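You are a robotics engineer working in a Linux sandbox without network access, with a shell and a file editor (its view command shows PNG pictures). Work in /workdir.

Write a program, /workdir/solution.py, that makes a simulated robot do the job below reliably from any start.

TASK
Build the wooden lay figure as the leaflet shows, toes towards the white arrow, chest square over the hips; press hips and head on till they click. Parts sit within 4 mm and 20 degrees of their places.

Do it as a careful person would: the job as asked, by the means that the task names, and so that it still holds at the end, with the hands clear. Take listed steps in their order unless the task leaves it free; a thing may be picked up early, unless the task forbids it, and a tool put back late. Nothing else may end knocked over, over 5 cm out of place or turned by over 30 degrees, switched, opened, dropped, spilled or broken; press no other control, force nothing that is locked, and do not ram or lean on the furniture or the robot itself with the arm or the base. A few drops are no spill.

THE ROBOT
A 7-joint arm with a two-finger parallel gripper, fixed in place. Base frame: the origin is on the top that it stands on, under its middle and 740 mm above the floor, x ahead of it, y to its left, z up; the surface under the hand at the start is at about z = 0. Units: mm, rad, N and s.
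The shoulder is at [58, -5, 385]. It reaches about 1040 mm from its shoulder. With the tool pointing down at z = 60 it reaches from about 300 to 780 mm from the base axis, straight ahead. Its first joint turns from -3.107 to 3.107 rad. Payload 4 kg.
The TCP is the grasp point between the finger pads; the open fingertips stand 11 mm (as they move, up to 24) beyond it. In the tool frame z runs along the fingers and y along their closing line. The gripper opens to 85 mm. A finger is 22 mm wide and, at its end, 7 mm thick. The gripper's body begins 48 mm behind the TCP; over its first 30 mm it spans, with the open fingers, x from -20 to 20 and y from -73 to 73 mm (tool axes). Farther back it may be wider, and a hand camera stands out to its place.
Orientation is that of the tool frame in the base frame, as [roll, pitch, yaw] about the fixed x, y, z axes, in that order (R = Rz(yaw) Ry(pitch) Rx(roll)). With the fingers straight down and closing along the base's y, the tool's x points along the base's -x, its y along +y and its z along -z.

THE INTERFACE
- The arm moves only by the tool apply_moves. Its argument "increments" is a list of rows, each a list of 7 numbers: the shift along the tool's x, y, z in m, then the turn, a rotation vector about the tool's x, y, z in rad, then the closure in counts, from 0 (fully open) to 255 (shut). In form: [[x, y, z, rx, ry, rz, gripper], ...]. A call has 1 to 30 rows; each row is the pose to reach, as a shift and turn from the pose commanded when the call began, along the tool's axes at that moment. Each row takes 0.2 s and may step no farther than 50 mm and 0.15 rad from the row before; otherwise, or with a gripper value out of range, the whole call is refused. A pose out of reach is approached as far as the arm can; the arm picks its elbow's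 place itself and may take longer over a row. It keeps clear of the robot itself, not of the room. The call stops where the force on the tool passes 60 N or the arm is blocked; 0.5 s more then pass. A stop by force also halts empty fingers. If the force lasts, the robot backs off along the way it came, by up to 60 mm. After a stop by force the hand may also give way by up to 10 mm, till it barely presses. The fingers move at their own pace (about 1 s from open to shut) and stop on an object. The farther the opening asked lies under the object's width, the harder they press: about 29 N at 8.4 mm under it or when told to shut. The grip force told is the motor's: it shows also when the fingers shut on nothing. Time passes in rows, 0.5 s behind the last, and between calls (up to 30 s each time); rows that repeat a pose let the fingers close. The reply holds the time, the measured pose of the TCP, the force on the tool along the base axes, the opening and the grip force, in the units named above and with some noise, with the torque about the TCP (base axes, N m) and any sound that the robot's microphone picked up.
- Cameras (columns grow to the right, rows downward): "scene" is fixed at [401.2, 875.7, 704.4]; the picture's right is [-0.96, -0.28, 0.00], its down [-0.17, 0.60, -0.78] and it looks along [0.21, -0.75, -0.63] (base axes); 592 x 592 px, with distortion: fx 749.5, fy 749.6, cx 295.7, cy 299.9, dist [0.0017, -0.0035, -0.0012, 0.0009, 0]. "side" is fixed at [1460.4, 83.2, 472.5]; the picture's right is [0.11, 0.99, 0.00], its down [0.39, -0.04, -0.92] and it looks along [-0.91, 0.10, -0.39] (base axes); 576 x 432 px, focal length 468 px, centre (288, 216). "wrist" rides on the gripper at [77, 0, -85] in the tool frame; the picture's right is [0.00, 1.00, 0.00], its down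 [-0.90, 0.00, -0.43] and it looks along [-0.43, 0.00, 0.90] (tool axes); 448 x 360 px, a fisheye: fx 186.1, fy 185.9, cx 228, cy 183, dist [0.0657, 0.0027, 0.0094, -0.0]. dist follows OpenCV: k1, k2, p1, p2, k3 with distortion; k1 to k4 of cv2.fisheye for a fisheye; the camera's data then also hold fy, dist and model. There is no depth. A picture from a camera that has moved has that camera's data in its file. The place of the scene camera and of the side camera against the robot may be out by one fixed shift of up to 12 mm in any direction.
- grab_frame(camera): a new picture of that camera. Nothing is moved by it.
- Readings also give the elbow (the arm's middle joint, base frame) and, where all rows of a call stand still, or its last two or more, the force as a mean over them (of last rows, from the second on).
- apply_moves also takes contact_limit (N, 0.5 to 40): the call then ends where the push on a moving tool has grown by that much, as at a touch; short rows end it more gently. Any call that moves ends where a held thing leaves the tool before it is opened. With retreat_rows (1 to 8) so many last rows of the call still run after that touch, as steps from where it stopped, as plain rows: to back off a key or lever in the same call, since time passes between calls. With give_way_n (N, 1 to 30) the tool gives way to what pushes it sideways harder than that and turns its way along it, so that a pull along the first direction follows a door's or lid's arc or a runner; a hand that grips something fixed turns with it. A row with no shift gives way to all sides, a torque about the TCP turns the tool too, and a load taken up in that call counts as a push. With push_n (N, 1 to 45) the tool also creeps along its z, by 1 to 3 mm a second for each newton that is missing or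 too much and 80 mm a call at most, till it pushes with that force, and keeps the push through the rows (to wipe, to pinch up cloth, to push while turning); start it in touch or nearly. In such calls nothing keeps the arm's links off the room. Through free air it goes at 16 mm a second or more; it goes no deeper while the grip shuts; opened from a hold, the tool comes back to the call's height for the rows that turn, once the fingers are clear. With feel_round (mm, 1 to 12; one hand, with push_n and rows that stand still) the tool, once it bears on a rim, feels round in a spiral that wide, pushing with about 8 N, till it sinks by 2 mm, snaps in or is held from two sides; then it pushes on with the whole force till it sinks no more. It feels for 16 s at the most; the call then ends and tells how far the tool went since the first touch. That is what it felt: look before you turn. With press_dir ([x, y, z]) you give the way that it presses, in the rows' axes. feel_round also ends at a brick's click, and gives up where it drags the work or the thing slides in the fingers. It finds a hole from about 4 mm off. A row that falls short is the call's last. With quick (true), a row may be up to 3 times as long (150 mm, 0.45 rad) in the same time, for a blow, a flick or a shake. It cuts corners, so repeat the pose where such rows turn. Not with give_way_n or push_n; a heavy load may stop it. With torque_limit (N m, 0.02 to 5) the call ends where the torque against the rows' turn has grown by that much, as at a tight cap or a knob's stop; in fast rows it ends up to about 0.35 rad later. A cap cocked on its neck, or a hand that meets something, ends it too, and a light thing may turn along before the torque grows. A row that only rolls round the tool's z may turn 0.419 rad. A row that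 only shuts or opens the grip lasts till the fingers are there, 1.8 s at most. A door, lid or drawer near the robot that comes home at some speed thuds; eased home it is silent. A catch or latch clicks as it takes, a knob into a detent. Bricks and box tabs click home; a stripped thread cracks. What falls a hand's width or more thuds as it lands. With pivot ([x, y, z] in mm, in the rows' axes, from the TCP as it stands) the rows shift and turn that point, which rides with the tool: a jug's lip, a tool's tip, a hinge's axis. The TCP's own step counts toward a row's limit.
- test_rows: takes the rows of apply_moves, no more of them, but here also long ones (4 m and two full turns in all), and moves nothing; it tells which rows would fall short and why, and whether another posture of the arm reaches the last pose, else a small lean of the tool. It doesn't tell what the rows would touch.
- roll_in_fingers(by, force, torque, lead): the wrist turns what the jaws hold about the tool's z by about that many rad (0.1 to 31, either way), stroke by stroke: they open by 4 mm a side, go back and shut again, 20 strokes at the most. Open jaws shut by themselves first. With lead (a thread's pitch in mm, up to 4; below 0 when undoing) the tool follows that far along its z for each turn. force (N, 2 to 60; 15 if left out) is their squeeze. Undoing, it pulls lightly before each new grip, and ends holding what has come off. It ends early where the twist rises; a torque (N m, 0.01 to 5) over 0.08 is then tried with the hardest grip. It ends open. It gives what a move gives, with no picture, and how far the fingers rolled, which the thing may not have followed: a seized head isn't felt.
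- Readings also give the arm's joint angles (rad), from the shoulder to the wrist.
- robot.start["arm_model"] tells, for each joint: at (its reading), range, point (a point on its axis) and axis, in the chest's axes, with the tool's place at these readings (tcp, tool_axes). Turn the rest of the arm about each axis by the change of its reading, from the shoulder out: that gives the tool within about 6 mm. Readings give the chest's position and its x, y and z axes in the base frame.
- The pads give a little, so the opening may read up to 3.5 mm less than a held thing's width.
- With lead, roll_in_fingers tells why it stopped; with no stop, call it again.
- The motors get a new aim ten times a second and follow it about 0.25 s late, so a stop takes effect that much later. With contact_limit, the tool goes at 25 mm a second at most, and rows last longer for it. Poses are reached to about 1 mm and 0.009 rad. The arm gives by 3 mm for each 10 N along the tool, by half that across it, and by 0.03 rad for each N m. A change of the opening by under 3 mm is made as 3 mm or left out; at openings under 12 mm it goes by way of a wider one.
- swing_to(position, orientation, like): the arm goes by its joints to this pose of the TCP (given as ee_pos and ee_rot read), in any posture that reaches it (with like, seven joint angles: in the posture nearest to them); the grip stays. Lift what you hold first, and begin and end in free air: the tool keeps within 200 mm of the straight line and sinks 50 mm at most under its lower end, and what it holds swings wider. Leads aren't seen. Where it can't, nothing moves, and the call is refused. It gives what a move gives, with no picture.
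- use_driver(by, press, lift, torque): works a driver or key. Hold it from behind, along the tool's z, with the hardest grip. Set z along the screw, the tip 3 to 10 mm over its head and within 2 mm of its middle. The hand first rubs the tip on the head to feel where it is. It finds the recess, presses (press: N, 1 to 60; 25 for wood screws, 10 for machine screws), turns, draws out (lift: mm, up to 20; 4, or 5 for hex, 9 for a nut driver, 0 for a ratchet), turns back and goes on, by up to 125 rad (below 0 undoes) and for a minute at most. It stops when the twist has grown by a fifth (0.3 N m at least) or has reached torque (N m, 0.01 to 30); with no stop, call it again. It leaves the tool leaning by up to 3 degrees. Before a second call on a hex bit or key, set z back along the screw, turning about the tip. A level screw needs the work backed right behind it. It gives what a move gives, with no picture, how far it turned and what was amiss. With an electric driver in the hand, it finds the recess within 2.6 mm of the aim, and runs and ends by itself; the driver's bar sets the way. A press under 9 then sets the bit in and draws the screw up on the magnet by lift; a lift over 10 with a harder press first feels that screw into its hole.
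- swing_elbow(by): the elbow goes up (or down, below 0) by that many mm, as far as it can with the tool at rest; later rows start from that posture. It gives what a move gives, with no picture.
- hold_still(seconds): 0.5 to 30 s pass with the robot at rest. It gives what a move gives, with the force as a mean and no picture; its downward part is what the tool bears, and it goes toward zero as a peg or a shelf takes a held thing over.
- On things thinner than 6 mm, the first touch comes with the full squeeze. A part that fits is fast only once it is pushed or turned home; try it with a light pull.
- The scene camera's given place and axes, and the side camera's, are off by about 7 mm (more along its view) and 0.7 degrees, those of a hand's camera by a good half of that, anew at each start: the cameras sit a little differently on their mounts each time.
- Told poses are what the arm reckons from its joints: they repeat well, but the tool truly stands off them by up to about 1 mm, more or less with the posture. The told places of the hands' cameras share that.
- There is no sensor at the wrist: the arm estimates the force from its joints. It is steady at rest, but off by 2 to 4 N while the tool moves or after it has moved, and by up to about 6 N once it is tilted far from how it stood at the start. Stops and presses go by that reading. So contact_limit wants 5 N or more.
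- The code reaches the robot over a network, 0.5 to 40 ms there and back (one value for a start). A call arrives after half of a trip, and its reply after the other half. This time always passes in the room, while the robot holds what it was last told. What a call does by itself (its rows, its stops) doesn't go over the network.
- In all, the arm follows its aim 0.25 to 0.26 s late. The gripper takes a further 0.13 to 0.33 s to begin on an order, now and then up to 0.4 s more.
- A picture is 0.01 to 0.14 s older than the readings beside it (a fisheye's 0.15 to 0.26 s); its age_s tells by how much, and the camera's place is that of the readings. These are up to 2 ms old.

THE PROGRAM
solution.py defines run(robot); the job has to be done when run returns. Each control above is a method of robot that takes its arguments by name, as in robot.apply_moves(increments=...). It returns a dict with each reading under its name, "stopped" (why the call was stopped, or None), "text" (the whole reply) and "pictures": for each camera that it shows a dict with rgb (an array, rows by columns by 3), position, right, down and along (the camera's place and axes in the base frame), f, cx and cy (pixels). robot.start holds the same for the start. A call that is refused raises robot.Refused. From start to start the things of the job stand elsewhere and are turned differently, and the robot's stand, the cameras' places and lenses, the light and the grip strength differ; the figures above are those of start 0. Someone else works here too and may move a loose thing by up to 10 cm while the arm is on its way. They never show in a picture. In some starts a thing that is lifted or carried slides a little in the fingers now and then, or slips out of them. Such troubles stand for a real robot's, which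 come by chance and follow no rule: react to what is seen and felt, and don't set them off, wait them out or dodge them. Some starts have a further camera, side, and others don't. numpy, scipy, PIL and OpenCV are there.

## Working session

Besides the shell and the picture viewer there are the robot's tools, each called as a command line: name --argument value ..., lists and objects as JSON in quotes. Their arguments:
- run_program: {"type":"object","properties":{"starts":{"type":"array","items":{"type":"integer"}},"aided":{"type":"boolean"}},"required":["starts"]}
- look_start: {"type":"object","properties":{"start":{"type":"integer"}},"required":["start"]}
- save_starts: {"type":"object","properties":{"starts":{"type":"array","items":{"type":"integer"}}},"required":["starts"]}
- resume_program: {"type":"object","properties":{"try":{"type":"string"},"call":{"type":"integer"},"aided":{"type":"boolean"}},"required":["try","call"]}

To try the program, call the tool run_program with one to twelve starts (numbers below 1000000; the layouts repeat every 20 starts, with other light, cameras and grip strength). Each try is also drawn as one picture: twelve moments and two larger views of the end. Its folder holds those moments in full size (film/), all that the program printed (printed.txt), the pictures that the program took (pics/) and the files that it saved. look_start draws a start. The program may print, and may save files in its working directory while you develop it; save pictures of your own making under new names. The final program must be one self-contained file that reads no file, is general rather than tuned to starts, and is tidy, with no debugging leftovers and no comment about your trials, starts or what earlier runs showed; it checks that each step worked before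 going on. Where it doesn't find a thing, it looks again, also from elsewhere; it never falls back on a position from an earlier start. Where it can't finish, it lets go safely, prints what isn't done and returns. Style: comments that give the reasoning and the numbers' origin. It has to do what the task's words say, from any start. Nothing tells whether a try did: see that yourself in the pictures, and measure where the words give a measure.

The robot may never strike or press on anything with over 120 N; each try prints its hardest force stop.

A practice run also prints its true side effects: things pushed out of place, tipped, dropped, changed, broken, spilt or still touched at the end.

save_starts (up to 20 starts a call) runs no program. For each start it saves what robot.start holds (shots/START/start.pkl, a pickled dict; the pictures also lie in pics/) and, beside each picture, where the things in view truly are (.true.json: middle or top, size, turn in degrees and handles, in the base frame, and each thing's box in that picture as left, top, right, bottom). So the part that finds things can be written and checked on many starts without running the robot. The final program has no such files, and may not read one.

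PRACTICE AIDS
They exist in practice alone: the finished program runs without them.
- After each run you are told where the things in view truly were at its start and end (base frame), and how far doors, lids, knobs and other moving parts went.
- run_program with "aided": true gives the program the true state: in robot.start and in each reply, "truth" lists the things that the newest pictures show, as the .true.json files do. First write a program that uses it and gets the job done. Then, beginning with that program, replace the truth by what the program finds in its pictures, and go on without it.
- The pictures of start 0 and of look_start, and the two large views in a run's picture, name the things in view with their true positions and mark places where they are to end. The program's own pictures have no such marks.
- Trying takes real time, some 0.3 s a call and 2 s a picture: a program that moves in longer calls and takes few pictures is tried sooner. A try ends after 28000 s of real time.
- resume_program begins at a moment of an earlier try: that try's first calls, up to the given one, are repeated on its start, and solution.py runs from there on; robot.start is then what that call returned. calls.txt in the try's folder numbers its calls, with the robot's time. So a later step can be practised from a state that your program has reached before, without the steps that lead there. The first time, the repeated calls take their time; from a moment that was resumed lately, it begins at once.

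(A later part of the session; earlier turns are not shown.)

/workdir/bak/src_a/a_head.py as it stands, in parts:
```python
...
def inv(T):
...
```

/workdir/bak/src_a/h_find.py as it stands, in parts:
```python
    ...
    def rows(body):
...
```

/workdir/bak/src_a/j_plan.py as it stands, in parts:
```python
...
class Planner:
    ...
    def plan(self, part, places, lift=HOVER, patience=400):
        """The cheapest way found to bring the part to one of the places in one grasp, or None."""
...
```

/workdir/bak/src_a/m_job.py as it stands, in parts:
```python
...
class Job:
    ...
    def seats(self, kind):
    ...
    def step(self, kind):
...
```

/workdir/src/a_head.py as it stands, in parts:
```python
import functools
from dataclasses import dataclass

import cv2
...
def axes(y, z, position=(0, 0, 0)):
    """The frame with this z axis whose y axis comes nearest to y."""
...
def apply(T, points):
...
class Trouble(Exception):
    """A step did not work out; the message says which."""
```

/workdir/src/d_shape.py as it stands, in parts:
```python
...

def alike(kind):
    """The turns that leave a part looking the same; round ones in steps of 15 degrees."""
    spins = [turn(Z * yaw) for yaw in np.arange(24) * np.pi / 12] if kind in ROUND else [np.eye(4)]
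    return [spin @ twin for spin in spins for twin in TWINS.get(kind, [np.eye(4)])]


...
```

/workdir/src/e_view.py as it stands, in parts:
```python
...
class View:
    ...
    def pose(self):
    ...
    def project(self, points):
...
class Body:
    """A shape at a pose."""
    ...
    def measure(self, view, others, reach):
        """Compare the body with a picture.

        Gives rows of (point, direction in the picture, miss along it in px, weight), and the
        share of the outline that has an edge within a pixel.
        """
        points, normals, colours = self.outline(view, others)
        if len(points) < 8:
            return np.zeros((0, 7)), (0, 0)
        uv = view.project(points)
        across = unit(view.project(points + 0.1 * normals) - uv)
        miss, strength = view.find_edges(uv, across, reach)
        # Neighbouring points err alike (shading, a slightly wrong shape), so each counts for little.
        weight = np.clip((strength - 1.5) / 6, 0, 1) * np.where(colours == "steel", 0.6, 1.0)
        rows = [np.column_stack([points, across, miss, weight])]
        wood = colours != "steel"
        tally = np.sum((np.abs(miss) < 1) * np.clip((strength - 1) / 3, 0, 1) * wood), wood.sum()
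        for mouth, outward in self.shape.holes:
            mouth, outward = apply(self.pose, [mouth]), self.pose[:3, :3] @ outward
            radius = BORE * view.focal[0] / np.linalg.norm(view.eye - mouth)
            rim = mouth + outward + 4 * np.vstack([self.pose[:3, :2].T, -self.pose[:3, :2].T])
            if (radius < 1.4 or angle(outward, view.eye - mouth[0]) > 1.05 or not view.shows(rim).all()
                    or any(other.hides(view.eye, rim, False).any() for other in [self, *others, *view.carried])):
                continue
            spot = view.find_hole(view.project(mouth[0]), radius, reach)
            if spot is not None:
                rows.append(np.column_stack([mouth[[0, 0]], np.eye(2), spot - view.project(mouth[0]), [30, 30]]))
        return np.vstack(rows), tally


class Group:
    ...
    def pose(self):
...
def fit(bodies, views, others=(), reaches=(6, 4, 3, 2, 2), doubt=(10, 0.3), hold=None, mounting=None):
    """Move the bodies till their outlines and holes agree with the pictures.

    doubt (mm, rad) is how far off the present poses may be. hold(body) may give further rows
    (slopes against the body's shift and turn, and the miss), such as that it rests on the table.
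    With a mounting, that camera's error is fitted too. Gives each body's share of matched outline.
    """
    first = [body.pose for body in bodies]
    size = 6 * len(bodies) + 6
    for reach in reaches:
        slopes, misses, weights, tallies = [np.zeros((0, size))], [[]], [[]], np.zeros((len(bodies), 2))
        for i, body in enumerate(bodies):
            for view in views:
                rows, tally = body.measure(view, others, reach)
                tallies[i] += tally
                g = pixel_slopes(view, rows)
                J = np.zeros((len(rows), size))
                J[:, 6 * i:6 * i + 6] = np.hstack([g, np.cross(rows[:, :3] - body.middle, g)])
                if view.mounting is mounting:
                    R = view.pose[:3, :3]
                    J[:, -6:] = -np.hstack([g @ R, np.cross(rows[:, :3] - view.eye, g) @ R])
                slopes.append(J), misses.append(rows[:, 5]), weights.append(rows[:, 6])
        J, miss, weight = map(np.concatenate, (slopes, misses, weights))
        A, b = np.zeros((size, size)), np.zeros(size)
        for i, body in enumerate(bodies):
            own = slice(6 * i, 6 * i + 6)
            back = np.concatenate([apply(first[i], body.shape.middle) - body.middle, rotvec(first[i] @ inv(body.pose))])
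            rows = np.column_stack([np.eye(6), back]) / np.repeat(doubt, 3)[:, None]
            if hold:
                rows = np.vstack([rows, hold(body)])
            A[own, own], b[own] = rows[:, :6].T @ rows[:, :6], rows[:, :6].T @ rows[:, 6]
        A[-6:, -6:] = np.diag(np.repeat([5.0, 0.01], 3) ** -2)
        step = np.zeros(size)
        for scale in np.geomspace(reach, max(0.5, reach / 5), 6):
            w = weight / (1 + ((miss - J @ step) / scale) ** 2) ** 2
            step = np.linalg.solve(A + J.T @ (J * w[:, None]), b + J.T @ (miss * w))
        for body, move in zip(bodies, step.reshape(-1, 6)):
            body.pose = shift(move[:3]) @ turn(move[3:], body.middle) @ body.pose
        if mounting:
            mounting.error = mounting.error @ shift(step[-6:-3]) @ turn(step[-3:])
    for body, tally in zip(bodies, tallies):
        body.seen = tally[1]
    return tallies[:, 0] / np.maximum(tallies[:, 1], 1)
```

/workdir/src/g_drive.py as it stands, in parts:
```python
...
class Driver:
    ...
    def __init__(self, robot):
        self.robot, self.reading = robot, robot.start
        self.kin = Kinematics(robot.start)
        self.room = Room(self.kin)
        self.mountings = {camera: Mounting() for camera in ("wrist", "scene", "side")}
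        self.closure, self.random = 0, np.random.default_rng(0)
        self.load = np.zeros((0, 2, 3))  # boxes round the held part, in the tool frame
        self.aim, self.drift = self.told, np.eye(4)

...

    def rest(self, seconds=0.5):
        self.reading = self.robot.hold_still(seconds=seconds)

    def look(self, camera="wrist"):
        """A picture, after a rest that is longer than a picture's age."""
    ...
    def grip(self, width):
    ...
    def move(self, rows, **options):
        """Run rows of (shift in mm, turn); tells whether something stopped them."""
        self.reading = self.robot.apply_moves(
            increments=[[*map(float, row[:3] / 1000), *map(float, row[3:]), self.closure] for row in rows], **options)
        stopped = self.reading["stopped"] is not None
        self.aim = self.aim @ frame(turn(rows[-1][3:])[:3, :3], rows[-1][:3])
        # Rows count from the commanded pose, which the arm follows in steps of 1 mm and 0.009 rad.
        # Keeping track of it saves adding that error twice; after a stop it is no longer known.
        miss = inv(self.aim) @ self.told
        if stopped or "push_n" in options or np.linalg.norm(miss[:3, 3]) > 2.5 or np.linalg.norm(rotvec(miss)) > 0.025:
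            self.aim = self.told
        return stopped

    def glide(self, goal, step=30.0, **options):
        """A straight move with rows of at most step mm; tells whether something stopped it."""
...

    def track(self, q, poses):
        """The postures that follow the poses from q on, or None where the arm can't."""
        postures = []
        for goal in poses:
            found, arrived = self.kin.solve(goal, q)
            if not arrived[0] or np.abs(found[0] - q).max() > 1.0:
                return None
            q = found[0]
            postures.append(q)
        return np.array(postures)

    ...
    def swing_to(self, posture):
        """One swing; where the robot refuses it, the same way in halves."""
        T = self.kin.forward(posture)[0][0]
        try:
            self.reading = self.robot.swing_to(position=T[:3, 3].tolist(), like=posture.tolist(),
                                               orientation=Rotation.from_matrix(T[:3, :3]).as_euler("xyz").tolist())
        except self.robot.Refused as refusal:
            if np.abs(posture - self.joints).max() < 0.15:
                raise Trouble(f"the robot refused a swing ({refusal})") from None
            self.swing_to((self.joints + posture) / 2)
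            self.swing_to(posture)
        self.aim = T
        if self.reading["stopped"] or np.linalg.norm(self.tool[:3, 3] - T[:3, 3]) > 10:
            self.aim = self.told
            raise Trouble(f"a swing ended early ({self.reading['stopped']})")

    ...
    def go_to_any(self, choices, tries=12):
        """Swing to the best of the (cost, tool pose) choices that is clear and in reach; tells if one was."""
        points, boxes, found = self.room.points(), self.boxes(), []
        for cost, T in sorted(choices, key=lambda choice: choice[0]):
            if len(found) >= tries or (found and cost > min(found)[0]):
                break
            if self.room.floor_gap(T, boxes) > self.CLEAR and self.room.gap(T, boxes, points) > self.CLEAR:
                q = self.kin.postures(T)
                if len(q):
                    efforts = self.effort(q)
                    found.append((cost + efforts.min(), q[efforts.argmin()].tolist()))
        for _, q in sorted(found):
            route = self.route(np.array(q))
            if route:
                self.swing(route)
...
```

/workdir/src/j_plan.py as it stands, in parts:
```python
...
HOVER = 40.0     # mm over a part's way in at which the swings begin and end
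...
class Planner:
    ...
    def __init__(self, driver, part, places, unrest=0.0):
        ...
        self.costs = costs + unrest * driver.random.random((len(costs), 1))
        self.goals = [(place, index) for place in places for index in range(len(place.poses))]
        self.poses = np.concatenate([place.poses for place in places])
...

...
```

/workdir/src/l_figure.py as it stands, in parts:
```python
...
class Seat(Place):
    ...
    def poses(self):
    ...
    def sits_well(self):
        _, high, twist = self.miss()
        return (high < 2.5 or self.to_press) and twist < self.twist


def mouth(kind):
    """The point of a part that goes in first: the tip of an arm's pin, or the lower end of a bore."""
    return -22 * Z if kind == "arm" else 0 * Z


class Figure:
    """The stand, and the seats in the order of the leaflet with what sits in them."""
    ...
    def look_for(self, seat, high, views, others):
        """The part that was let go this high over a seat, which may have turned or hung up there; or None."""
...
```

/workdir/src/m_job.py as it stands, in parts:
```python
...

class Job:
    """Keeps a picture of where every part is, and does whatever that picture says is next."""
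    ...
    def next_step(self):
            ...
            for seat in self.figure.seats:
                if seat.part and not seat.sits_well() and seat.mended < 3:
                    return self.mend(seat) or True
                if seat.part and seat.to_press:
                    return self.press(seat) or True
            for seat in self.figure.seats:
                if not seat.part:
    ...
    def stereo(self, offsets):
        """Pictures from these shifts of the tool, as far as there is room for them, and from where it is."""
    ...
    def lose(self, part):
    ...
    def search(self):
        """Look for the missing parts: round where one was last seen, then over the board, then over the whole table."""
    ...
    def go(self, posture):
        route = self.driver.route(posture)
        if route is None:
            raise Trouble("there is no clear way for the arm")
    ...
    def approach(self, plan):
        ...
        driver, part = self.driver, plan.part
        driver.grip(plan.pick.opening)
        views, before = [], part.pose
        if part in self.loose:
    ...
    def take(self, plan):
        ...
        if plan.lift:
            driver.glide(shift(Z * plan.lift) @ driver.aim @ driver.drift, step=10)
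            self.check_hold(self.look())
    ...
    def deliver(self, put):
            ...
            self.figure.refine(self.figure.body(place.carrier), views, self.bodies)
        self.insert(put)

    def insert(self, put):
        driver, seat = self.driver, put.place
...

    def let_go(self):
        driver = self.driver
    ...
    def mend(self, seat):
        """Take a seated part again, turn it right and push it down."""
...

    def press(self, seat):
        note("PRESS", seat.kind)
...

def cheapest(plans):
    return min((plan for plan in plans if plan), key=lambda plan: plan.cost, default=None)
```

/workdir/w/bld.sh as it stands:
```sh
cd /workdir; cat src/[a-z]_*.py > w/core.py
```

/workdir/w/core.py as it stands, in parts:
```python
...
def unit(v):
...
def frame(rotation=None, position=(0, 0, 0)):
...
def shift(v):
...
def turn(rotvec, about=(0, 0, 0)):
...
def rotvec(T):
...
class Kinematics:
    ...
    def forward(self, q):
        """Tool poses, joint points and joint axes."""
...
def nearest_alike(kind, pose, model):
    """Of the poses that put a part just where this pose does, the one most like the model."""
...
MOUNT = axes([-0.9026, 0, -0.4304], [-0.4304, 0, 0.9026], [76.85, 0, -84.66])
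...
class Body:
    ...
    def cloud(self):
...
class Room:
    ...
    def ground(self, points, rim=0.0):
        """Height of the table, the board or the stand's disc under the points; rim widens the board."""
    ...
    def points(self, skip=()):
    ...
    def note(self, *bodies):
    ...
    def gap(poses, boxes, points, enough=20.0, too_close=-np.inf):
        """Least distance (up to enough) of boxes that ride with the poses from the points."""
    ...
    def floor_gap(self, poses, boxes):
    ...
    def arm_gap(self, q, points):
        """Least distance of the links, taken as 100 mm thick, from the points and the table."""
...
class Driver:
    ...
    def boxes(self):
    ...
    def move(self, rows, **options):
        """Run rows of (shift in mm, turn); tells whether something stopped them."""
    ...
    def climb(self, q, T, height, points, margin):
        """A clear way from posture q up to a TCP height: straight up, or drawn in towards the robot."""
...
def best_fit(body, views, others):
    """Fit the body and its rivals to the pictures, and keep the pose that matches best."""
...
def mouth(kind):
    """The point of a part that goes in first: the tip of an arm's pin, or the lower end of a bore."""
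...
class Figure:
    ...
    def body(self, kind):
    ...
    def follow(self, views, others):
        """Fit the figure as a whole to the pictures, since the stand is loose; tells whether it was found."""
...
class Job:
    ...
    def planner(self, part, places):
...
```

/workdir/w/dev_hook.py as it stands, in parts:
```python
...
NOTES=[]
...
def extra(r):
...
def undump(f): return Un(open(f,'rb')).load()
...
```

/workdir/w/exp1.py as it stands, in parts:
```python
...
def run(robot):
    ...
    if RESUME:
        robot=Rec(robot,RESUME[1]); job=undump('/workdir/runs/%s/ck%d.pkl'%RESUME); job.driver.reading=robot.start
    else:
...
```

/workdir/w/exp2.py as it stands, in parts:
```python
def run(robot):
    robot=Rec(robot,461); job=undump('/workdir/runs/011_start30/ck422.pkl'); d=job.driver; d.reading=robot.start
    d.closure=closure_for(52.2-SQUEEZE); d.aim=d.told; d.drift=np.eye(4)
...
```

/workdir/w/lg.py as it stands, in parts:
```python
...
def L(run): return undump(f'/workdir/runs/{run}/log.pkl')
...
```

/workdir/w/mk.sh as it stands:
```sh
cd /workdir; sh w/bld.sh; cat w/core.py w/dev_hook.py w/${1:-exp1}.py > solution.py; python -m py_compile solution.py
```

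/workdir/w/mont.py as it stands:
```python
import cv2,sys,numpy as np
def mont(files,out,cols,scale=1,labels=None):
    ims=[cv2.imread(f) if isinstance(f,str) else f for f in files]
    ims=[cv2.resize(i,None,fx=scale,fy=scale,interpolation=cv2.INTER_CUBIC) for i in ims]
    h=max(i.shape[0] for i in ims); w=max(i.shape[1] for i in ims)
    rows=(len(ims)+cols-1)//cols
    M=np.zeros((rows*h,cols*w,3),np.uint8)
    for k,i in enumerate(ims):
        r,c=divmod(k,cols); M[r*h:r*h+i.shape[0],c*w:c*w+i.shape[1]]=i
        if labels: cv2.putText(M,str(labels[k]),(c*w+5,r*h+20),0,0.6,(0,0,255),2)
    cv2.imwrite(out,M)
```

resume_program --try "011_start30" --call 461 --aided true

```text
start 30: the program ran to its end; ended at 662 s after 33 calls; force stops 0; side effects: figure hips is still touched; picture: runs/013_start30/film.png
truly, at the start (base frame, mm): figure shin middle [661.0, 198.0, 9.0], turned -178.0 degrees; figure thigh middle [532.0, 176.0, 37.0], turned -12.0 degrees; figure shin middle [493.0, 507.0, 40.0], turned 121.0 degrees; figure thigh middle [632.0, 515.0, 28.0], turned -31.0 degrees; figure waist ball middle [582.0, 66.0, 17.0], turned -133.0 degrees; figure chest middle [566.0, 315.0, 34.0], turned -111.0 degrees; figure arm middle [381.0, 578.0, 15.0], turned 102.0 degrees; figure arm middle [465.0, 716.0, 6.0], turned -85.0 degrees; figure hips middle [386.0, 200.0, 19.0], turned 144.0 degrees; figure head middle [501.0, 665.0, 21.0], turned -161.0 degrees; figure stand middle [465.0, 370.0, 80.0], turned 90.0 degrees; lay figure board middle [485.0, 370.0, 55.0], turned 90.0 degrees; lay figure leaflet middle [168.0, 370.0, 133.0], turned 78.0 degrees
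truly, at the end (base frame, mm): figure shin middle [476.0, 355.0, 65.0], turned 86.0 degrees; figure thigh middle [466.0, 356.0, 124.0], turned 117.0 degrees; figure shin middle [476.0, 382.0, 65.0], turned 90.0 degrees; figure thigh middle [466.0, 382.0, 124.0], turned -172.0 degrees; figure waist ball middle [589.0, 63.0, 17.0], turned -134.0 degrees; figure chest middle [566.0, 315.0, 34.0], turned -111.0 degrees; figure arm middle [381.0, 577.0, 15.0], turned 102.0 degrees; figure arm middle [465.0, 716.0, 6.0], turned -85.0 degrees; figure hips middle [466.0, 369.0, 204.0], turned 88.0 degrees; figure head middle [501.0, 665.0, 21.0], turned -161.0 degrees; figure stand middle [466.0, 369.0, 89.0], turned 90.0 degrees; lay figure board middle [485.0, 370.0, 55.0], turned 90.0 degrees; lay figure leaflet middle [168.0, 370.0, 133.0], turned 78.0 degrees
start [-0.9 -0.5  0.9] [ 0.7 -2.6  0.3] 
in [-1.4  0.2 -7.1] [-0.7  0.6 -0.1] 
0 move [-1.4  0.2 -7.1] [-0.6  0.7 -0.6] 
   rest [-1.3  0.1 -7.1] [-0.6  0.7 -0.7] 
1 move [-1.3  0.1 -7.6] [-0.9  0.5  1.1] 
   rest [-1.3  0.1 -7.6] [-0.9  0.4  1. ] 
2 move [-1.3  0.1 -7.6] [-0.9  0.4  1. ] 
   rest [-1.2  0.1 -7.6] [-0.9  0.3  1. ] 
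3 move [-1.2  0.  -7.6] [-1.3  0.2  1.9] 
   rest [-1.2  0.  -7.6] [-1.3  0.2  1.9] 
4 move [-1.3 -0.1 -8. ] [-0.7 -1.   2.8] 
   rest [-1.3 -0.1 -8. ] [-0.7 -0.9  2.8] 
5 move [-1.3 -0.1 -8. ] [-0.7 -0.9  2.9] 
   rest [-1.3 -0.1 -8. ] [-0.6 -0.9  2.9] 
6 move [-1.5  0.7 -9. ] [-0.1 -0.6  7.3] heard: snap
   rest [-1.5  0.7 -9.1] [ 0.  -0.3  6.8] 
{'stopped': None, 'clock': 650.8, 'ee_pos': [458.8, 370.3, 159.3], 'ee_rot': [3.115, 0.909, 3.11], 'force': [0.0, -0.3, 6.8], 'mean force': [0.02, -0.45, 6.81], 'ft_torque': [0.47, 0.15, 0.19], 'gripper_width': 51.6, 'gripper_force': 38.9, 'joint angles': [1.168, 0.876, -0.007, 2.016, 1.773, 0.841, 0.291], 'elbow': [191.9, 295.0, 654.0], 'chest position': [0.1, -0.0, 384.8], 'chest axes': [[1.0, 0.0, 0.0001], [0.0, 1.0, 0.0001], [-0.0001, -0.0001, 1.0]]}
0 pull [-1.6  0.5 -9. ] [1.1 1.2 3.2] 
1 pull [-2.  -0.1 -9. ] [1.2 1.8 1.6] 
2 pull [-2.1 -0.2 -9. ] [ 0.3  1.3 -0.3] 
3 pull [-1.8 -0.6 -9. ] [ 0.2  1.  -1.6] 
4 pull [-3.  -2.8 -9. ] [-0.4 -1.8 -9.3] 
5 pull [-2.2 -0.7 -3.9] [  1.4  -2.  -10.9] 
6 pull [-2.3  0.6 -3.8] [  2.2  -1.8 -11.8] 
7 pull [-1.5  0.4 -2.2] [  1.6  -1.2 -11.6] 
8 pull [-2.3  0.6 -2.1] [  1.1  -2.3 -11.2] 
9 pull [-1.3  0.7 -0.7] [  1.3   0.  -11.9] 
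10 pull [-1.4  0.6 -0.9] [  1.3   0.  -11.9] 
11 pull [-1.5  0.2  0.6] [  0.4  -0.3 -12.6]
```

```bash
cd /workdir/w; awk '$1>=255' ../runs/011_start39/notes.txt | cut -c1-200 | head -14; cat > t1.py <<'E'
from lg import *
job=undump('/workdir/runs/011_start39/ck284.pkl'); d=job.driver
vacant=[s for s in job.figure.seats if s.kind=='hips']
put=job.planner(job.held,vacant).put(inv(job.in_hand),job.grip_width)
print(put.cost,put.posture,d.joints)
pts=d.room.points(); ends=np.array([d.joints,put.posture]); P=d.kin.forward(ends)[0]
for T,q in zip(P,ends):
    print(T[:3,3],T[:3,2],d.room.gap(T,d.boxes(),pts),d.room.floor_gap(T,d.boxes()),d.room.arm_gap(q[None],pts))
    print([(getattr(k,'kind',k),round(d.room.gap(T,d.boxes(),c),1)) for k,c in d.room.clouds.items() if d.room.gap(T,d.boxes(),c)<20])
    for h in (200,290,380,470): print(h,d.climb(q,T,h,pts,5))
E
python t1.py
```

```text
262  follow 3 0.92 647.0 [-0.13 -0.12 -0.26] [ 0.04 -0.01 -0.12]
262  seated thigh 3 0.92 132.0 [-0.32  0.41  0.01] [-0.07  0.1   0.  ]
262 PLAN hips Seat c2.5(1.3 1.2) L37,60 d0 o60-52
277 take hips 3 0.91 [-0.33 -0.14 -1.45] [ 1.15  4.66 -0.47]
279  at False [-0.4   0.17 -0.9 ] [ 0.06  0.05 -0.13]
281  width 51.9 52.2 28.4 [-0.3   0.37  0.7 ] [ 0.07 -0.1  -0.01]
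284  hold 0.93 85.0 [-0.83  0.55  0.91] [-0.29 -0.77  0.57] 51.9
284 TROUBLE there is no clear way for the arm
286  hold 0.94 92.0 [-0.21  0.07  0.28] [ 0.07 -0.04  0.12] 51.9
286 TROUBLE there is no clear way for the arm
288  hold 0.93 84.0 [-0.01 -0.09 -0.02] [ 0.07  0.19 -0.06] 51.9
288 TROUBLE there is no clear way for the arm
290  hold 0.93 84.0 [-0.05 -0.04  0.06] [ 0.06  0.04 -0.01] 51.9
290 TROUBLE there is no clear way for the arm
1.2246403171758335 [-0.32  0.79  0.01  2.29 -2.01  1.01 -0.06] [-0.29  1.15 -0.23  1.29  1.25  0.51 -1.51]
[ 758.98 -214.75   67.64] [ 0.39 -0.38 -0.84] -5.802150653380057 3.624371487741847 130.86538358003617
[('rim', np.float64(10.9)), ('cloth', np.float64(-5.8))]
200 None
290 None
380 None
470 None
[554.24  86.41 210.16] [ 0.62  0.6  -0.51] 20.0 152.57951840002153 71.53846895281228
[]
200 [array([-0.32,  0.79,  0.01,  2.29, -2.01,  1.01, -0.06])]
290 [array([-0.32,  0.79,  0.01,  2.29, -2.01,  1.01, -0.06]), array([-0.34,  0.54, -0.02,  2.27, -1.84,  0.9 , -0.36])]
380 [array([-0.32,  0.79,  0.01,  2.29, -2.01,  1.01, -0.06]), array([-0.36,  0.31, -0.05,  2.18, -1.57,  0.85, -0.78])]
470 [array([-0.32,  0.79,  0.01,  2.29, -2.01,  1.01, -0.06]), array([-0.37,  0.14, -0.05,  2.02, -1.3 ,  0.9 , -1.2 ])]
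```

```bash
cd /workdir; cp -r src bak/src_012; python - <<'E'
import re
def sub(f,a,b,c=1):
    s=open(f).read(); assert s.count(a)>=1,(f,a); open(f,'w').write(s.replace(a,b,c))
f='src/e_view.py'
sub(f,'''        Gives rows of (point, direction in the picture, miss along it in px, weight), and the
        share of the outline that has an edge within a pixel.
''','''        Gives rows of (point, direction in the picture, miss along it in px, weight, px by which it
        shifts if the body swells by 1 mm), and how much of the outline has an edge within a pixel.
''')
sub(f,"return np.zeros((0, 7)), (0, 0)","return np.zeros((0, 8)), (0, 0)")
sub(f,'''        across = unit(view.project(points + 0.1 * normals) - uv)
''','''        swell = (view.project(points + 0.1 * normals) - uv) / 0.1
        across = unit(swell)
''')
sub(f,"rows = [np.column_stack([points, across, miss, weight])]","rows = [np.column_stack([points, across, miss, weight, np.linalg.norm(swell, axis=1)])]")
sub(f,"spot - view.project(mouth[0]), [30, 30]]))","spot - view.project(mouth[0]), [30, 30], [0, 0]]))")
sub(f,"size = 6 * len(bodies) + 6","size = 7 * len(bodies) + 6")
sub(f,"J[:, 6 * i:6 * i + 6] = np.hstack([g, np.cross(rows[:, :3] - body.middle, g)])","J[:, 7 * i:7 * i + 7] = np.hstack([g, np.cross(rows[:, :3] - body.middle, g), rows[:, 7:]])")
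sub(f,"own = slice(6 * i, 6 * i + 6)","own = slice(7 * i, 7 * i + 6)")
sub(f,'''rows[:, :6].T @ rows[:, 6]
''','''rows[:, :6].T @ rows[:, 6]
            # Blur and shading make outlines look 0.3 mm too wide or narrow, which must not pass for distance.
            A[own.stop, own.stop] = 0.3 ** -2
''')
sub(f,'''        for body, move in zip(bodies, step.reshape(-1, 6)):
            body.pose = shift(move[:3]) @ turn(move[3:], body.middle) @ body.pose''','''        for body, move in zip(bodies, step[:-6].reshape(-1, 7)):
            body.pose = shift(move[:3]) @ turn(move[3:6], body.middle) @ body.pose''')
E
sh w/bld.sh; cd w; cat > t1.py <<'E'
from lg import *
D=L('011_start30'); V={v.n:v for v in D['views']}; log=D['log']
print(sorted(n for n in V if 420<n<462))
job=undump('/workdir/runs/011_start30/ck422.pkl'); d=job.driver
for v in V.values(): v.mounting=d.mountings['wrist']; v.carried=[]
print(d.mountings['wrist'].error[:3,3],np.degrees(rotvec(d.mountings['wrist'].error)))
hips=[p for p in job.loose if p.kind=='hips'][0]; print('survey',hips.pose[2,:3],hips.middle)
vs=[V[n] for n in sorted(V) if 429<n<=438]; best_fit(hips,vs,[b for b in job.bodies if b is not hips]); print('pick',hips.pose[2,:3],hips.middle,len(vs))
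def tool(n):
    r=[x[3] for x in log if x[0]==n][0]; return frame(Rotation.from_euler('xyz',r['ee_rot']).as_matrix(),r['ee_pos'])
ih=inv(tool(440)@inv(tool(438))@V[438].tool)@hips.pose
ih=nearest_alike('hips',ih,ih)
E0=V[461].tool
def rep(t,ih): P=E0@ih; print(t,P[:3,3],np.degrees(np.arctan2(P[1,0],P[0,0]))%180,P[:2,2])
rep('pick',ih)
for n in (445,458):
  for db in ((1,.03),(.6,.03)):
    b=Body('hips',V[n].tool@ih); fit([b],[V[n]],(),(3,2,2),db); rep((n,db),inv(V[n].tool)@b.pose)
vs=[V[n] for n in sorted(V) if 446<n<=458]
for v in vs: v.carried=[Body('hips',v.tool@ih)]
print('before',job.figure.seats[4].pose[:3,3]); job.figure.follow(vs,job.bodies); P=job.figure.seats[4].pose; print('fig',P[:3,3],np.degrees(np.arctan2(P[1,0],P[0,0])),NOTES[-1])
s=job.figure.stand; fit([s],vs,job.bodies,(3,2,2),(1.5,.01),upright); print('rods only',job.figure.seats[4].pose[:3,3],s.seen)
E
python t1.py
```

```text
[422, 428, 432, 435, 438, 445, 452, 455, 458, 461]
[ 3.84 -4.17  3.24] [ 0.28 -0.18  0.6 ]
survey [ 0.06 -0.99 -0.14] [386.4  199.59  20.96]
pick [ 0.06 -0.99 -0.15] [386.36 200.48  21.7 ] 3Traceback (most recent call last):
  File "/workdir/w/t1.py", line 11, in <module>
    ih=inv(tool(440)@inv(tool(438))@V[438].tool)@hips.pose
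                         ~~~~^^^^^
  File "/workdir/w/t1.py", line 10, in tool
    r=[x[3] for x in log if x[0]==n][0]; return frame(Rotation.from_euler('xyz',r['ee_rot']).as_matrix(),r['ee_pos'])
                                                                                ~^^^^^^^^^^
KeyError: 'ee_rot'
```

```bash
cd /workdir/w; sed -i 's/inv(tool(438))/inv(tool(437))/' t1.py; python t1.py
```

```text
[422, 428, 432, 435, 438, 445, 452, 455, 458, 461]
[ 3.84 -4.17  3.24] [ 0.28 -0.18  0.6 ]
survey [ 0.06 -0.99 -0.14] [386.4  199.59  20.96]
pick [ 0.06 -0.99 -0.15] [386.36 200.48  21.7 ] 3
pick [467.28 370.5  153.68] 86.31379152247753 [-0.03  0.  ]
(445, (1, 0.03)) [466.52 370.48 153.93] 86.31158665876849 [-0.02  0.01]
(445, (0.6, 0.03)) [466.44 370.54 153.9 ] 86.33188523189581 [-0.01  0.01]
(458, (1, 0.03)) [466.5  370.35 154.09] 86.01641391616852 [-0.02  0.  ]
(458, (0.6, 0.03)) [466.42 370.33 154.06] 85.98367619023577 [-0.01  0.  ]
before [467.06 368.11 144.61]
fig [468.   370.27 144.71] 89.3351643614223  follow 3 0.96 1041.0 [0.88 2.74 0.1 ] [0.22 0.02 0.27]
rods only [467.96 370.81 144.71] 263.0
```

```bash
cd /workdir/w; cat > t2.py <<'E'
from lg import *
import glob,re
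NM={'shin':'figure shin','thigh':'figure thigh','hips':'figure hips','ball':'figure waist ball','chest':'figure chest','arm':'figure arm','head':'figure head'}
for run in sys.argv[1:]:
    D=L(run); V={v.n:v for v in D['views']}; log={x[0]:x[3] for x in D['log']}
    cks=sorted(int(re.findall(r'ck(\d+)',f)[0]) for f in glob.glob(f'/workdir/runs/{run}/ck*.pkl'))
    job=undump(f'/workdir/runs/{run}/ck{cks[0]}.pkl'); m=job.driver.mountings['wrist']
    def err(b,n):
        c=[np.array(t['centre']) for t in log[n]['truth'] if t['name']==NM.get(b.kind,'figure stand')]
        if not c: return None
        return min((b.middle-x for x in c),key=np.linalg.norm)
    print(run,'mount',m.error[:3,3],np.degrees(rotvec(m.error)))
    T={}
    for n in sorted(log):
        if n<=cks[0] and 'truth' in log[n]:
            for t in log[n]['truth']: T[(t['name'],tuple(np.round(np.array(t['centre'])/30)))]=np.array(t['centre'])
    print(' survey',' '.join('%s%s'%(b.kind+('L' if abs(b.pose[2,2])<.7 else ''),min((b.middle-x for x in T.values()),key=np.linalg.norm).round(1)) for b in job.loose+[job.figure.stand]))
    for l in open(f'/workdir/runs/{run}/notes.txt'):
        w=l.split()
        if w[1]=='take':
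            n=int(w[0]); job=undump(f'/workdir/runs/{run}/ck{max(c for c in cks if c<n)}.pkl')
            vs=[V[k] for k in sorted(V) if k<=n][-int(w[3]):]
            for v in vs: v.mounting=m
            b=min((p for p in job.loose if p.kind==w[2]),key=lambda p:np.linalg.norm(p.middle-vs[-1].tool[:3,3]))
            e0=err(b,n); best_fit(b,vs,[o for o in job.bodies if o is not b])
            low=b.cloud(); print('  ',n,b.kind,b.pose[2,:3],e0,'->',err(b,n),'gap',(low[:,2]-job.room.ground(low)).min().round(1),'view',unit(b.middle-vs[-1].eye))
E
python t2.py 011_start30 011_start39
```

```text
011_start30 mount [ 3.84 -4.17  3.24] [ 0.28 -0.18  0.6 ]
 survey chest[ 1.2 -1.8  1.2] hipsL[ 0.4 -0.4  2. ] shin[ 1.4 -0.4  0.9] shinL[ 0.4 -2.   1.8] thigh[ 0.9 -1.   1.2] headL[ 1.  -1.1  2.2] armL[ 2.1 -1.4  1.6] ball[ 0.3 -0.7  1.4] thigh[ 1.6 -1.3  0.1] armL[ 1.5 -0.7  1.4] stand[ 1.4 -1.3  0.3]
   75 shin [1.   0.02 0.04] [ 0.45 -1.97  1.78] -> [ 0.47 -1.43  0.79] gap 1.1 view [-0.49  0.   -0.87]
   108 shin [1.   0.02 0.03] [1.55 0.08 0.87] -> [-0.14 -0.46 -0.13] gap 0.2 view [-0.23  0.44 -0.87]
   141 shin [1.   0.02 0.05] [ 0.26 -0.94  2.29] -> [-0.29 -0.85  0.55] gap 0.5 view [-0.16  0.46 -0.87]
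   214 shin [-1.    0.03  0.03] [ 0.98 -1.58  2.13] -> [1.13 0.14 1.64] gap 0.9 view [-0.03  0.33 -0.94]
   228 shin [-1.    0.06  0.03] [1.17 0.25 1.4 ] -> [1.31 0.25 1.23] gap -0.1 view [-0.08 -0.06 -0.99]
   281 shin [-0.01 -0.01  1.  ] [ 1.41 -0.45  0.91] -> [ 1.   -0.11  2.  ] gap 1.9 view [-0.03  0.14 -0.99]
   333 thigh [-0. -0.  1.] [ 0.89 -1.02  1.19] -> [ 0.64 -0.82  1.14] gap 1.1 view [ 0.34 -0.31 -0.89]
   387 thigh [-0.01  0.    1.  ] [ 1.56 -1.28  0.06] -> [ 0.73 -0.19  0.96] gap 0.9 view [-0.09 -0.08 -0.99]
   438 hips [ 0.06 -0.99 -0.15] [ 0.4  -0.41  1.96] -> [0.36 0.48 2.7 ] gap 2.9 view [ 0.06 -0.05 -1.  ]
   546 hips [ 0.02 -0.99 -0.14] [ 0.76 -0.67  1.06] -> [ 1.15 -0.12  1.29] gap 1.5 view [-0.62 -0.1  -0.78]
   576 hips [ 0.02 -0.99 -0.14] [-0.42  0.02  0.59] -> [-0.52 -0.07  0.86] gap 1.1 view [ 0.03  0.11 -0.99]
011_start39 mount [1.5  2.51 2.9 ] [-0.26  0.09 -0.25]
 survey chest[-0.6 -0.7  0.2] shin[-0.  -1.3  0.4] shin[-0.2 -0.7  0.4] thigh[-0.3 -0.7  0.4] thigh[ 0.  -0.5  0.3] headL[-0.6 -0.7  0.4] armL[ 0.5 -1.6  0.3] armL[-0.9 -0.8  0.7] ball[-0.3 -1.2  0.3] hipsL[ 0.2 -1.9 -1.7] stand[-0.1 -1.2 -0. ]
   73 shin [0. 0. 1.] [-0.03 -1.25  0.38] -> [-0.23 -1.27  0.65] gap 0.6 view [-0.02 -0.08 -1.  ]
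   120 shin [-0.   -0.01  1.  ] [-0.17 -0.75  0.38] -> [-0.09 -0.74  0.42] gap 0.3 view [-0.08  0.01 -1.  ]
   175 thigh [-0.01 -0.    1.  ] [-0.29 -0.7   0.37] -> [-0.39 -0.73  0.3 ] gap 0.3 view [ 0.21 -0.37 -0.9 ]
   227 thigh [ 0.01 -0.01  1.  ] [ 0.03 -0.47  0.34] -> [ 0.36 -0.75  1.2 ] gap 1.2 view [ 0.42 -0.06 -0.91]
   277 hips [-0.04 -1.   -0.05] [ 0.24 -1.86 -1.74] -> [-0.26 -1.61  1.08] gap 1.5 view [-0.06  0.04 -1.  ]
```

```bash
cd /workdir; python - <<'E'
def sub(f,a,b,c=1):
    s=open(f).read(); assert s.count(a)>=1,(f,a); open(f,'w').write(s.replace(a,b,c))
f='src/g_drive.py'
sub(f,"        self.closure, self.random = 0, np.random.default_rng(0)\n","        self.closure, self.clicks, self.random = 0, 0, np.random.default_rng(0)\n")
sub(f,'''    def rest(self, seconds=0.5):
        self.reading = self.robot.hold_still(seconds=seconds)
''','''    def call(self, control, **arguments):
        """Work one of the robot's controls; keep the readings, and count the clicks that were heard."""
        self.reading = control(**arguments)
        self.clicks += bool(re.search(r"^heard:.*(click|snap)", self.reading["text"], re.MULTILINE))

    def rest(self):
        self.call(self.robot.hold_still, seconds=0.5)
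''')
sub(f,'''        self.reading = self.robot.apply_moves(
            increments=[[*map(float, row[:3] / 1000), *map(float, row[3:]), self.closure] for row in rows], **options)
''','''        increments = [[*map(float, row[:3] / 1000), *map(float, row[3:]), self.closure] for row in rows]
        self.call(self.robot.apply_moves, increments=increments, **options)
''')
sub(f,'''            self.reading = self.robot.swing_to(position=T[:3, 3].tolist(), like=posture.tolist(),
                                               orientation=Rotation.from_matrix(T[:3, :3]).as_euler("xyz").tolist())
''','''            self.call(self.robot.swing_to, position=T[:3, 3].tolist(), like=posture.tolist(),
                      orientation=Rotation.from_matrix(T[:3, :3]).as_euler("xyz").tolist())
''')
sub(f,'''    def track(self, q, poses):''','''    def nudge(self, offset, **options):
        """A straight move by this offset (base axes) from where the tool is aimed."""
        return self.glide(shift(offset) @ self.aim @ self.drift, **options)

    def push_down(self, most):
        """Press with a growing force till a click is heard or the force is most; then ease off.

        The arm gives twice as much along the tool as across it, so a leaning tool has to aim
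        that much more along itself, or it would shove the loose stand aside.
        """
        start, idle, clicks = self.told, self.reading["force"][2], self.clicks
        way = np.append(unit(-start[2, :3] * [1, 1, 2]), np.zeros(3))
        sent = sunk = 0.0
        # A click comes within 2 mm of the first touch; a hand that sinks much farther is sliding off.
        while self.clicks == clicks and self.reading["force"][2] - idle < most and sunk < 5 and sent < 16:
            self.move([way])
            sent, sunk = sent + 1, (inv(start) @ self.told)[:3, 3] @ way[:3]
            note("  push", sent, sunk, self.reading["force"][2] - idle, self.clicks - clicks)
        self.move([-(sent - sunk + 0.3) * way])
        self.aim = self.told

    def get_clear(self):
        """Rise gently till the hand is clear of everything, as a route needs it to be."""
        for _ in range(5):
            gap = min(self.room.gap(self.tool, self.boxes(), self.room.points()), self.room.floor_gap(self.tool, self.boxes()))
            if gap > 3 or self.nudge(20 * Z, contact_limit=10):
                return

    def track(self, q, poses):''')
sub(f,'''        points, boxes, found = self.room.points(), self.boxes(), []
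''','''        self.get_clear()
        points, boxes, found = self.room.points(), self.boxes(), []
''')
sub('src/a_head.py',"import functools\n","import functools\nimport re\n")
f='src/j_plan.py'
sub(f,'''        self.goals = [(place, index)''','''        if places[0].depth:
            # A camera that looks across the bore has to judge the way in by distance, its weakest sense.
            sight = unit(apply(self.grasps[:, 0], MOUNT[:3, 3]).reshape(-1, 3) - mouth(part.kind))
            self.costs += 1.2 * np.maximum(0, 0.6 - sight[:, 2:])
        self.goals = [(place, index)''')
sub(f,"unit(apply(self.grasps[:, 0], MOUNT[:3, 3]).reshape(-1, 3) - mouth(part.kind))","unit((self.grasps[:, 0] @ MOUNT)[:, :3, 3] - mouth(part.kind))")
s=open('src/l_figure.py').read()
m='''def mouth(kind):
    """The point of a part that goes in first: the tip of an arm's pin, or the lower end of a bore."""
    return -22 * Z if kind == "arm" else 0 * Z


'''
assert m in s; open('src/l_figure.py','w').write(s.replace(m,''))
sub('src/d_shape.py','def alike(kind):',m+'def alike(kind):')
f='src/m_job.py'
s=open(f).read()
a=s.index('    def insert(self, put):'); b=s.index('    def let_go(self):')
s=s[:a]+'''    def feel_in(self, seat, tool):
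        """Start the held part on its rod or in its hole; gives the tool's pose for the seat as it was felt.

        The chamfers catch about 1 mm. Where the part bears on the rim instead, it is lifted and tried
        a little aside: sliding it there would drag the loose stand along.
        """
        driver = self.driver
        across = axes(tool[:3, 1], Z)[:3, :2]
        for count, offset in enumerate(PROBES):
            # The hips have two holes, so they are also tried turned a little either way.
            twist = 0.04 * ((count + 1) % 3 - 1) * (seat.kind == "hips" and count > 4)
            tried = shift(across @ offset) @ turn(Z * twist, seat.pose[:3, 3]) @ tool
            driver.glide(shift(Z * (seat.depth + 3)) @ tried, step=15)
            if not count: self.look()
            stopped = driver.glide(shift(Z * (seat.depth - 5)) @ tried, step=1.0, contact_limit=5)
            note(" probe", count, offset, stopped, driver.tool[:3, 3] - tool[:3, 3] - Z * seat.depth, driver.reading["force"])
            if not stopped or driver.tool[2, 3] - tool[2, 3] < seat.depth - 3.5:
                return tried
            driver.nudge(3 * Z)
        driver.glide(shift(Z * (seat.depth + HOVER)) @ tool, step=15)
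        raise Trouble(f"the {seat.kind} did not find its way in")

    def lower(self, seat, tool, drop):
        """Bring the part down to its seat, press it home if it is one that clicks, let go and look at it."""
        driver, part, clicks = self.driver, self.held, self.driver.clicks
        if driver.tool[2, 3] > tool[2, 3] + drop + 2 and not seat.to_press:
            stopped = driver.glide(shift(Z * (drop + 0.5)) @ tool, step=5, contact_limit=10)
            note(" down", stopped and driver.reading["stopped"], driver.tool[:3, 3] - tool[:3, 3], driver.reading["force"], extra(driver.reading))
        if seat.to_press:
            # The pads begin to slide at about 28 N, so only a repeated try comes near that.
            driver.push_down(18 + 4 * seat.mended)
            seat.to_press = driver.clicks == clicks
            note(" pressed", not seat.to_press, driver.tool[:3, 3] - tool[:3, 3], driver.reading["force"])
        high = max(0, driver.tool[2, 3] - tool[2, 3])
        self.let_go()
        part.pose = seat.pose
        self.room.note(part)
        views = self.stereo([[-25, 40, 0], [-25, -40, 0]])
        del self.room.clouds[part]
        self.figure.follow(views, self.bodies + [part])
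        seat.part = self.figure.look_for(seat, high, views, self.bodies)
        self.room.note(*self.figure.bodies)
        if not seat.part:
            self.lose(part)
            raise Trouble(f"the {part.kind} did not stay in its place")

'''+s[b:]
s=s.replace("        self.insert(put)\n","        self.lower(place, self.feel_in(place, place.poses[put.index] @ inv(self.in_hand)), put.drop)\n")
s=s.replace('''                if seat.part and not seat.sits_well() and seat.mended < 3:
                    return self.mend(seat) or True
                if seat.part and seat.to_press:
                    return self.press(seat) or True
''','''                if seat.part and not seat.sits_well() and seat.mended < 3:
                    return self.mend(seat) or True
''')
a=s.index('    def press(self, seat):'); b=s.index('def cheapest')
s=s[:a].rstrip()+'\n\n\n'+s[b:]
s=s.replace('''        route = self.driver.route(posture)
        if route is None:''','''        self.driver.get_clear()
        route = self.driver.route(posture)
        if route is None:''')
s=s.replace('''        driver.grip(plan.pick.opening)
        views, before''','''        driver.get_clear()
        driver.grip(plan.pick.opening)
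        views, before''')
s=s.replace("driver.glide(shift(Z * plan.lift) @ driver.aim @ driver.drift, step=10)","driver.nudge(Z * plan.lift, step=10)")
s=s.replace('''class Job:''','''# Where the way in is felt for: a honeycomb of 1.5 mm, nearest first. Along x, the way the camera
# looks, errors are half as large again as along y, where the fingers centre the part.
PROBES = sorted(grid(range(-4, 5), range(-3, 4)) @ [[1.5, 0], [0.75, 1.3]], key=lambda p: np.hypot(p[0], 1.5 * p[1]))[:19]


class Job:''')
open(f,'w').write(s)
sub('src/l_figure.py',"return (high < 2.5 or self.to_press) and twist < self.twist","return high < 2.5 and twist < self.twist and not self.to_press")
sub('w/exp1.py',"job.driver.reading=robot.start","job.driver.reading=robot.start; job.driver.__dict__.setdefault('clicks',0)")
E
sed -i "s/^RESUME=.*/RESUME=None/" w/exp1.py; sh w/mk.sh; cat w/ld.py | head -30; python - <<'E'
import numpy as np
def grid(*ranges):
    return np.stack(np.meshgrid(*ranges, indexing="ij"), -1).reshape(-1, len(ranges)).astype(float)
print(np.array(sorted(grid(range(-4, 5), range(-3, 4)) @ [[1.5, 0], [0.75, 1.3]], key=lambda p: np.hypot(p[0], 1.5 * p[1]))[:19]).tolist())
E
```

```text
from viz import *
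import glob
def load(s):
    f=sorted(glob.glob(f'/workdir/runs/*_start{s}/log.pkl'))[0]
    L=pickle.load(open(f,'rb')); m=Mounting(); m.error=L['E']
    V=[View(p,m,w) for n,c,p,w in L['pics'] if c=='wrist']
    T={}
    for l in L['log']:
        for t in l[4] or []: T[(t['name'],tuple(t['centre']))]=t
    return V,L,list(T.values())
[[0.0, 0.0], [-1.5, 0.0], [1.5, 0.0], [-0.75, 1.3], [-0.75, -1.3], [0.75, 1.3], [0.75, -1.3], [-2.25, 1.3], [-2.25, -1.3], [2.25, 1.3], [2.25, -1.3], [-3.0, 0.0], [3.0, 0.0], [0.0, 2.6], [0.0, -2.6], [-1.5, 2.6], [-1.5, -2.6], [1.5, 2.6], [1.5, -2.6]]
```

```bash
cd /workdir; sed -i 's/and sunk < 5 and sent < 16/and sunk < 6.5 and sent < 16/; s/# A click comes within 2 mm of the first touch; a hand that sinks much farther is sliding off./# The click is some 3 mm away; a hand that sinks twice as far is sliding off./' src/g_drive.py; sh w/mk.sh; head -3 runs/013_start30/calls.txt; tail -2 runs/013_start30/calls.txt
```

```text
1 1.2 s apply_moves
2 2.3 s hold_still
3 2.3 s grab_frame
493 661.6 s hold_still
494 661.6 s grab_frame
```

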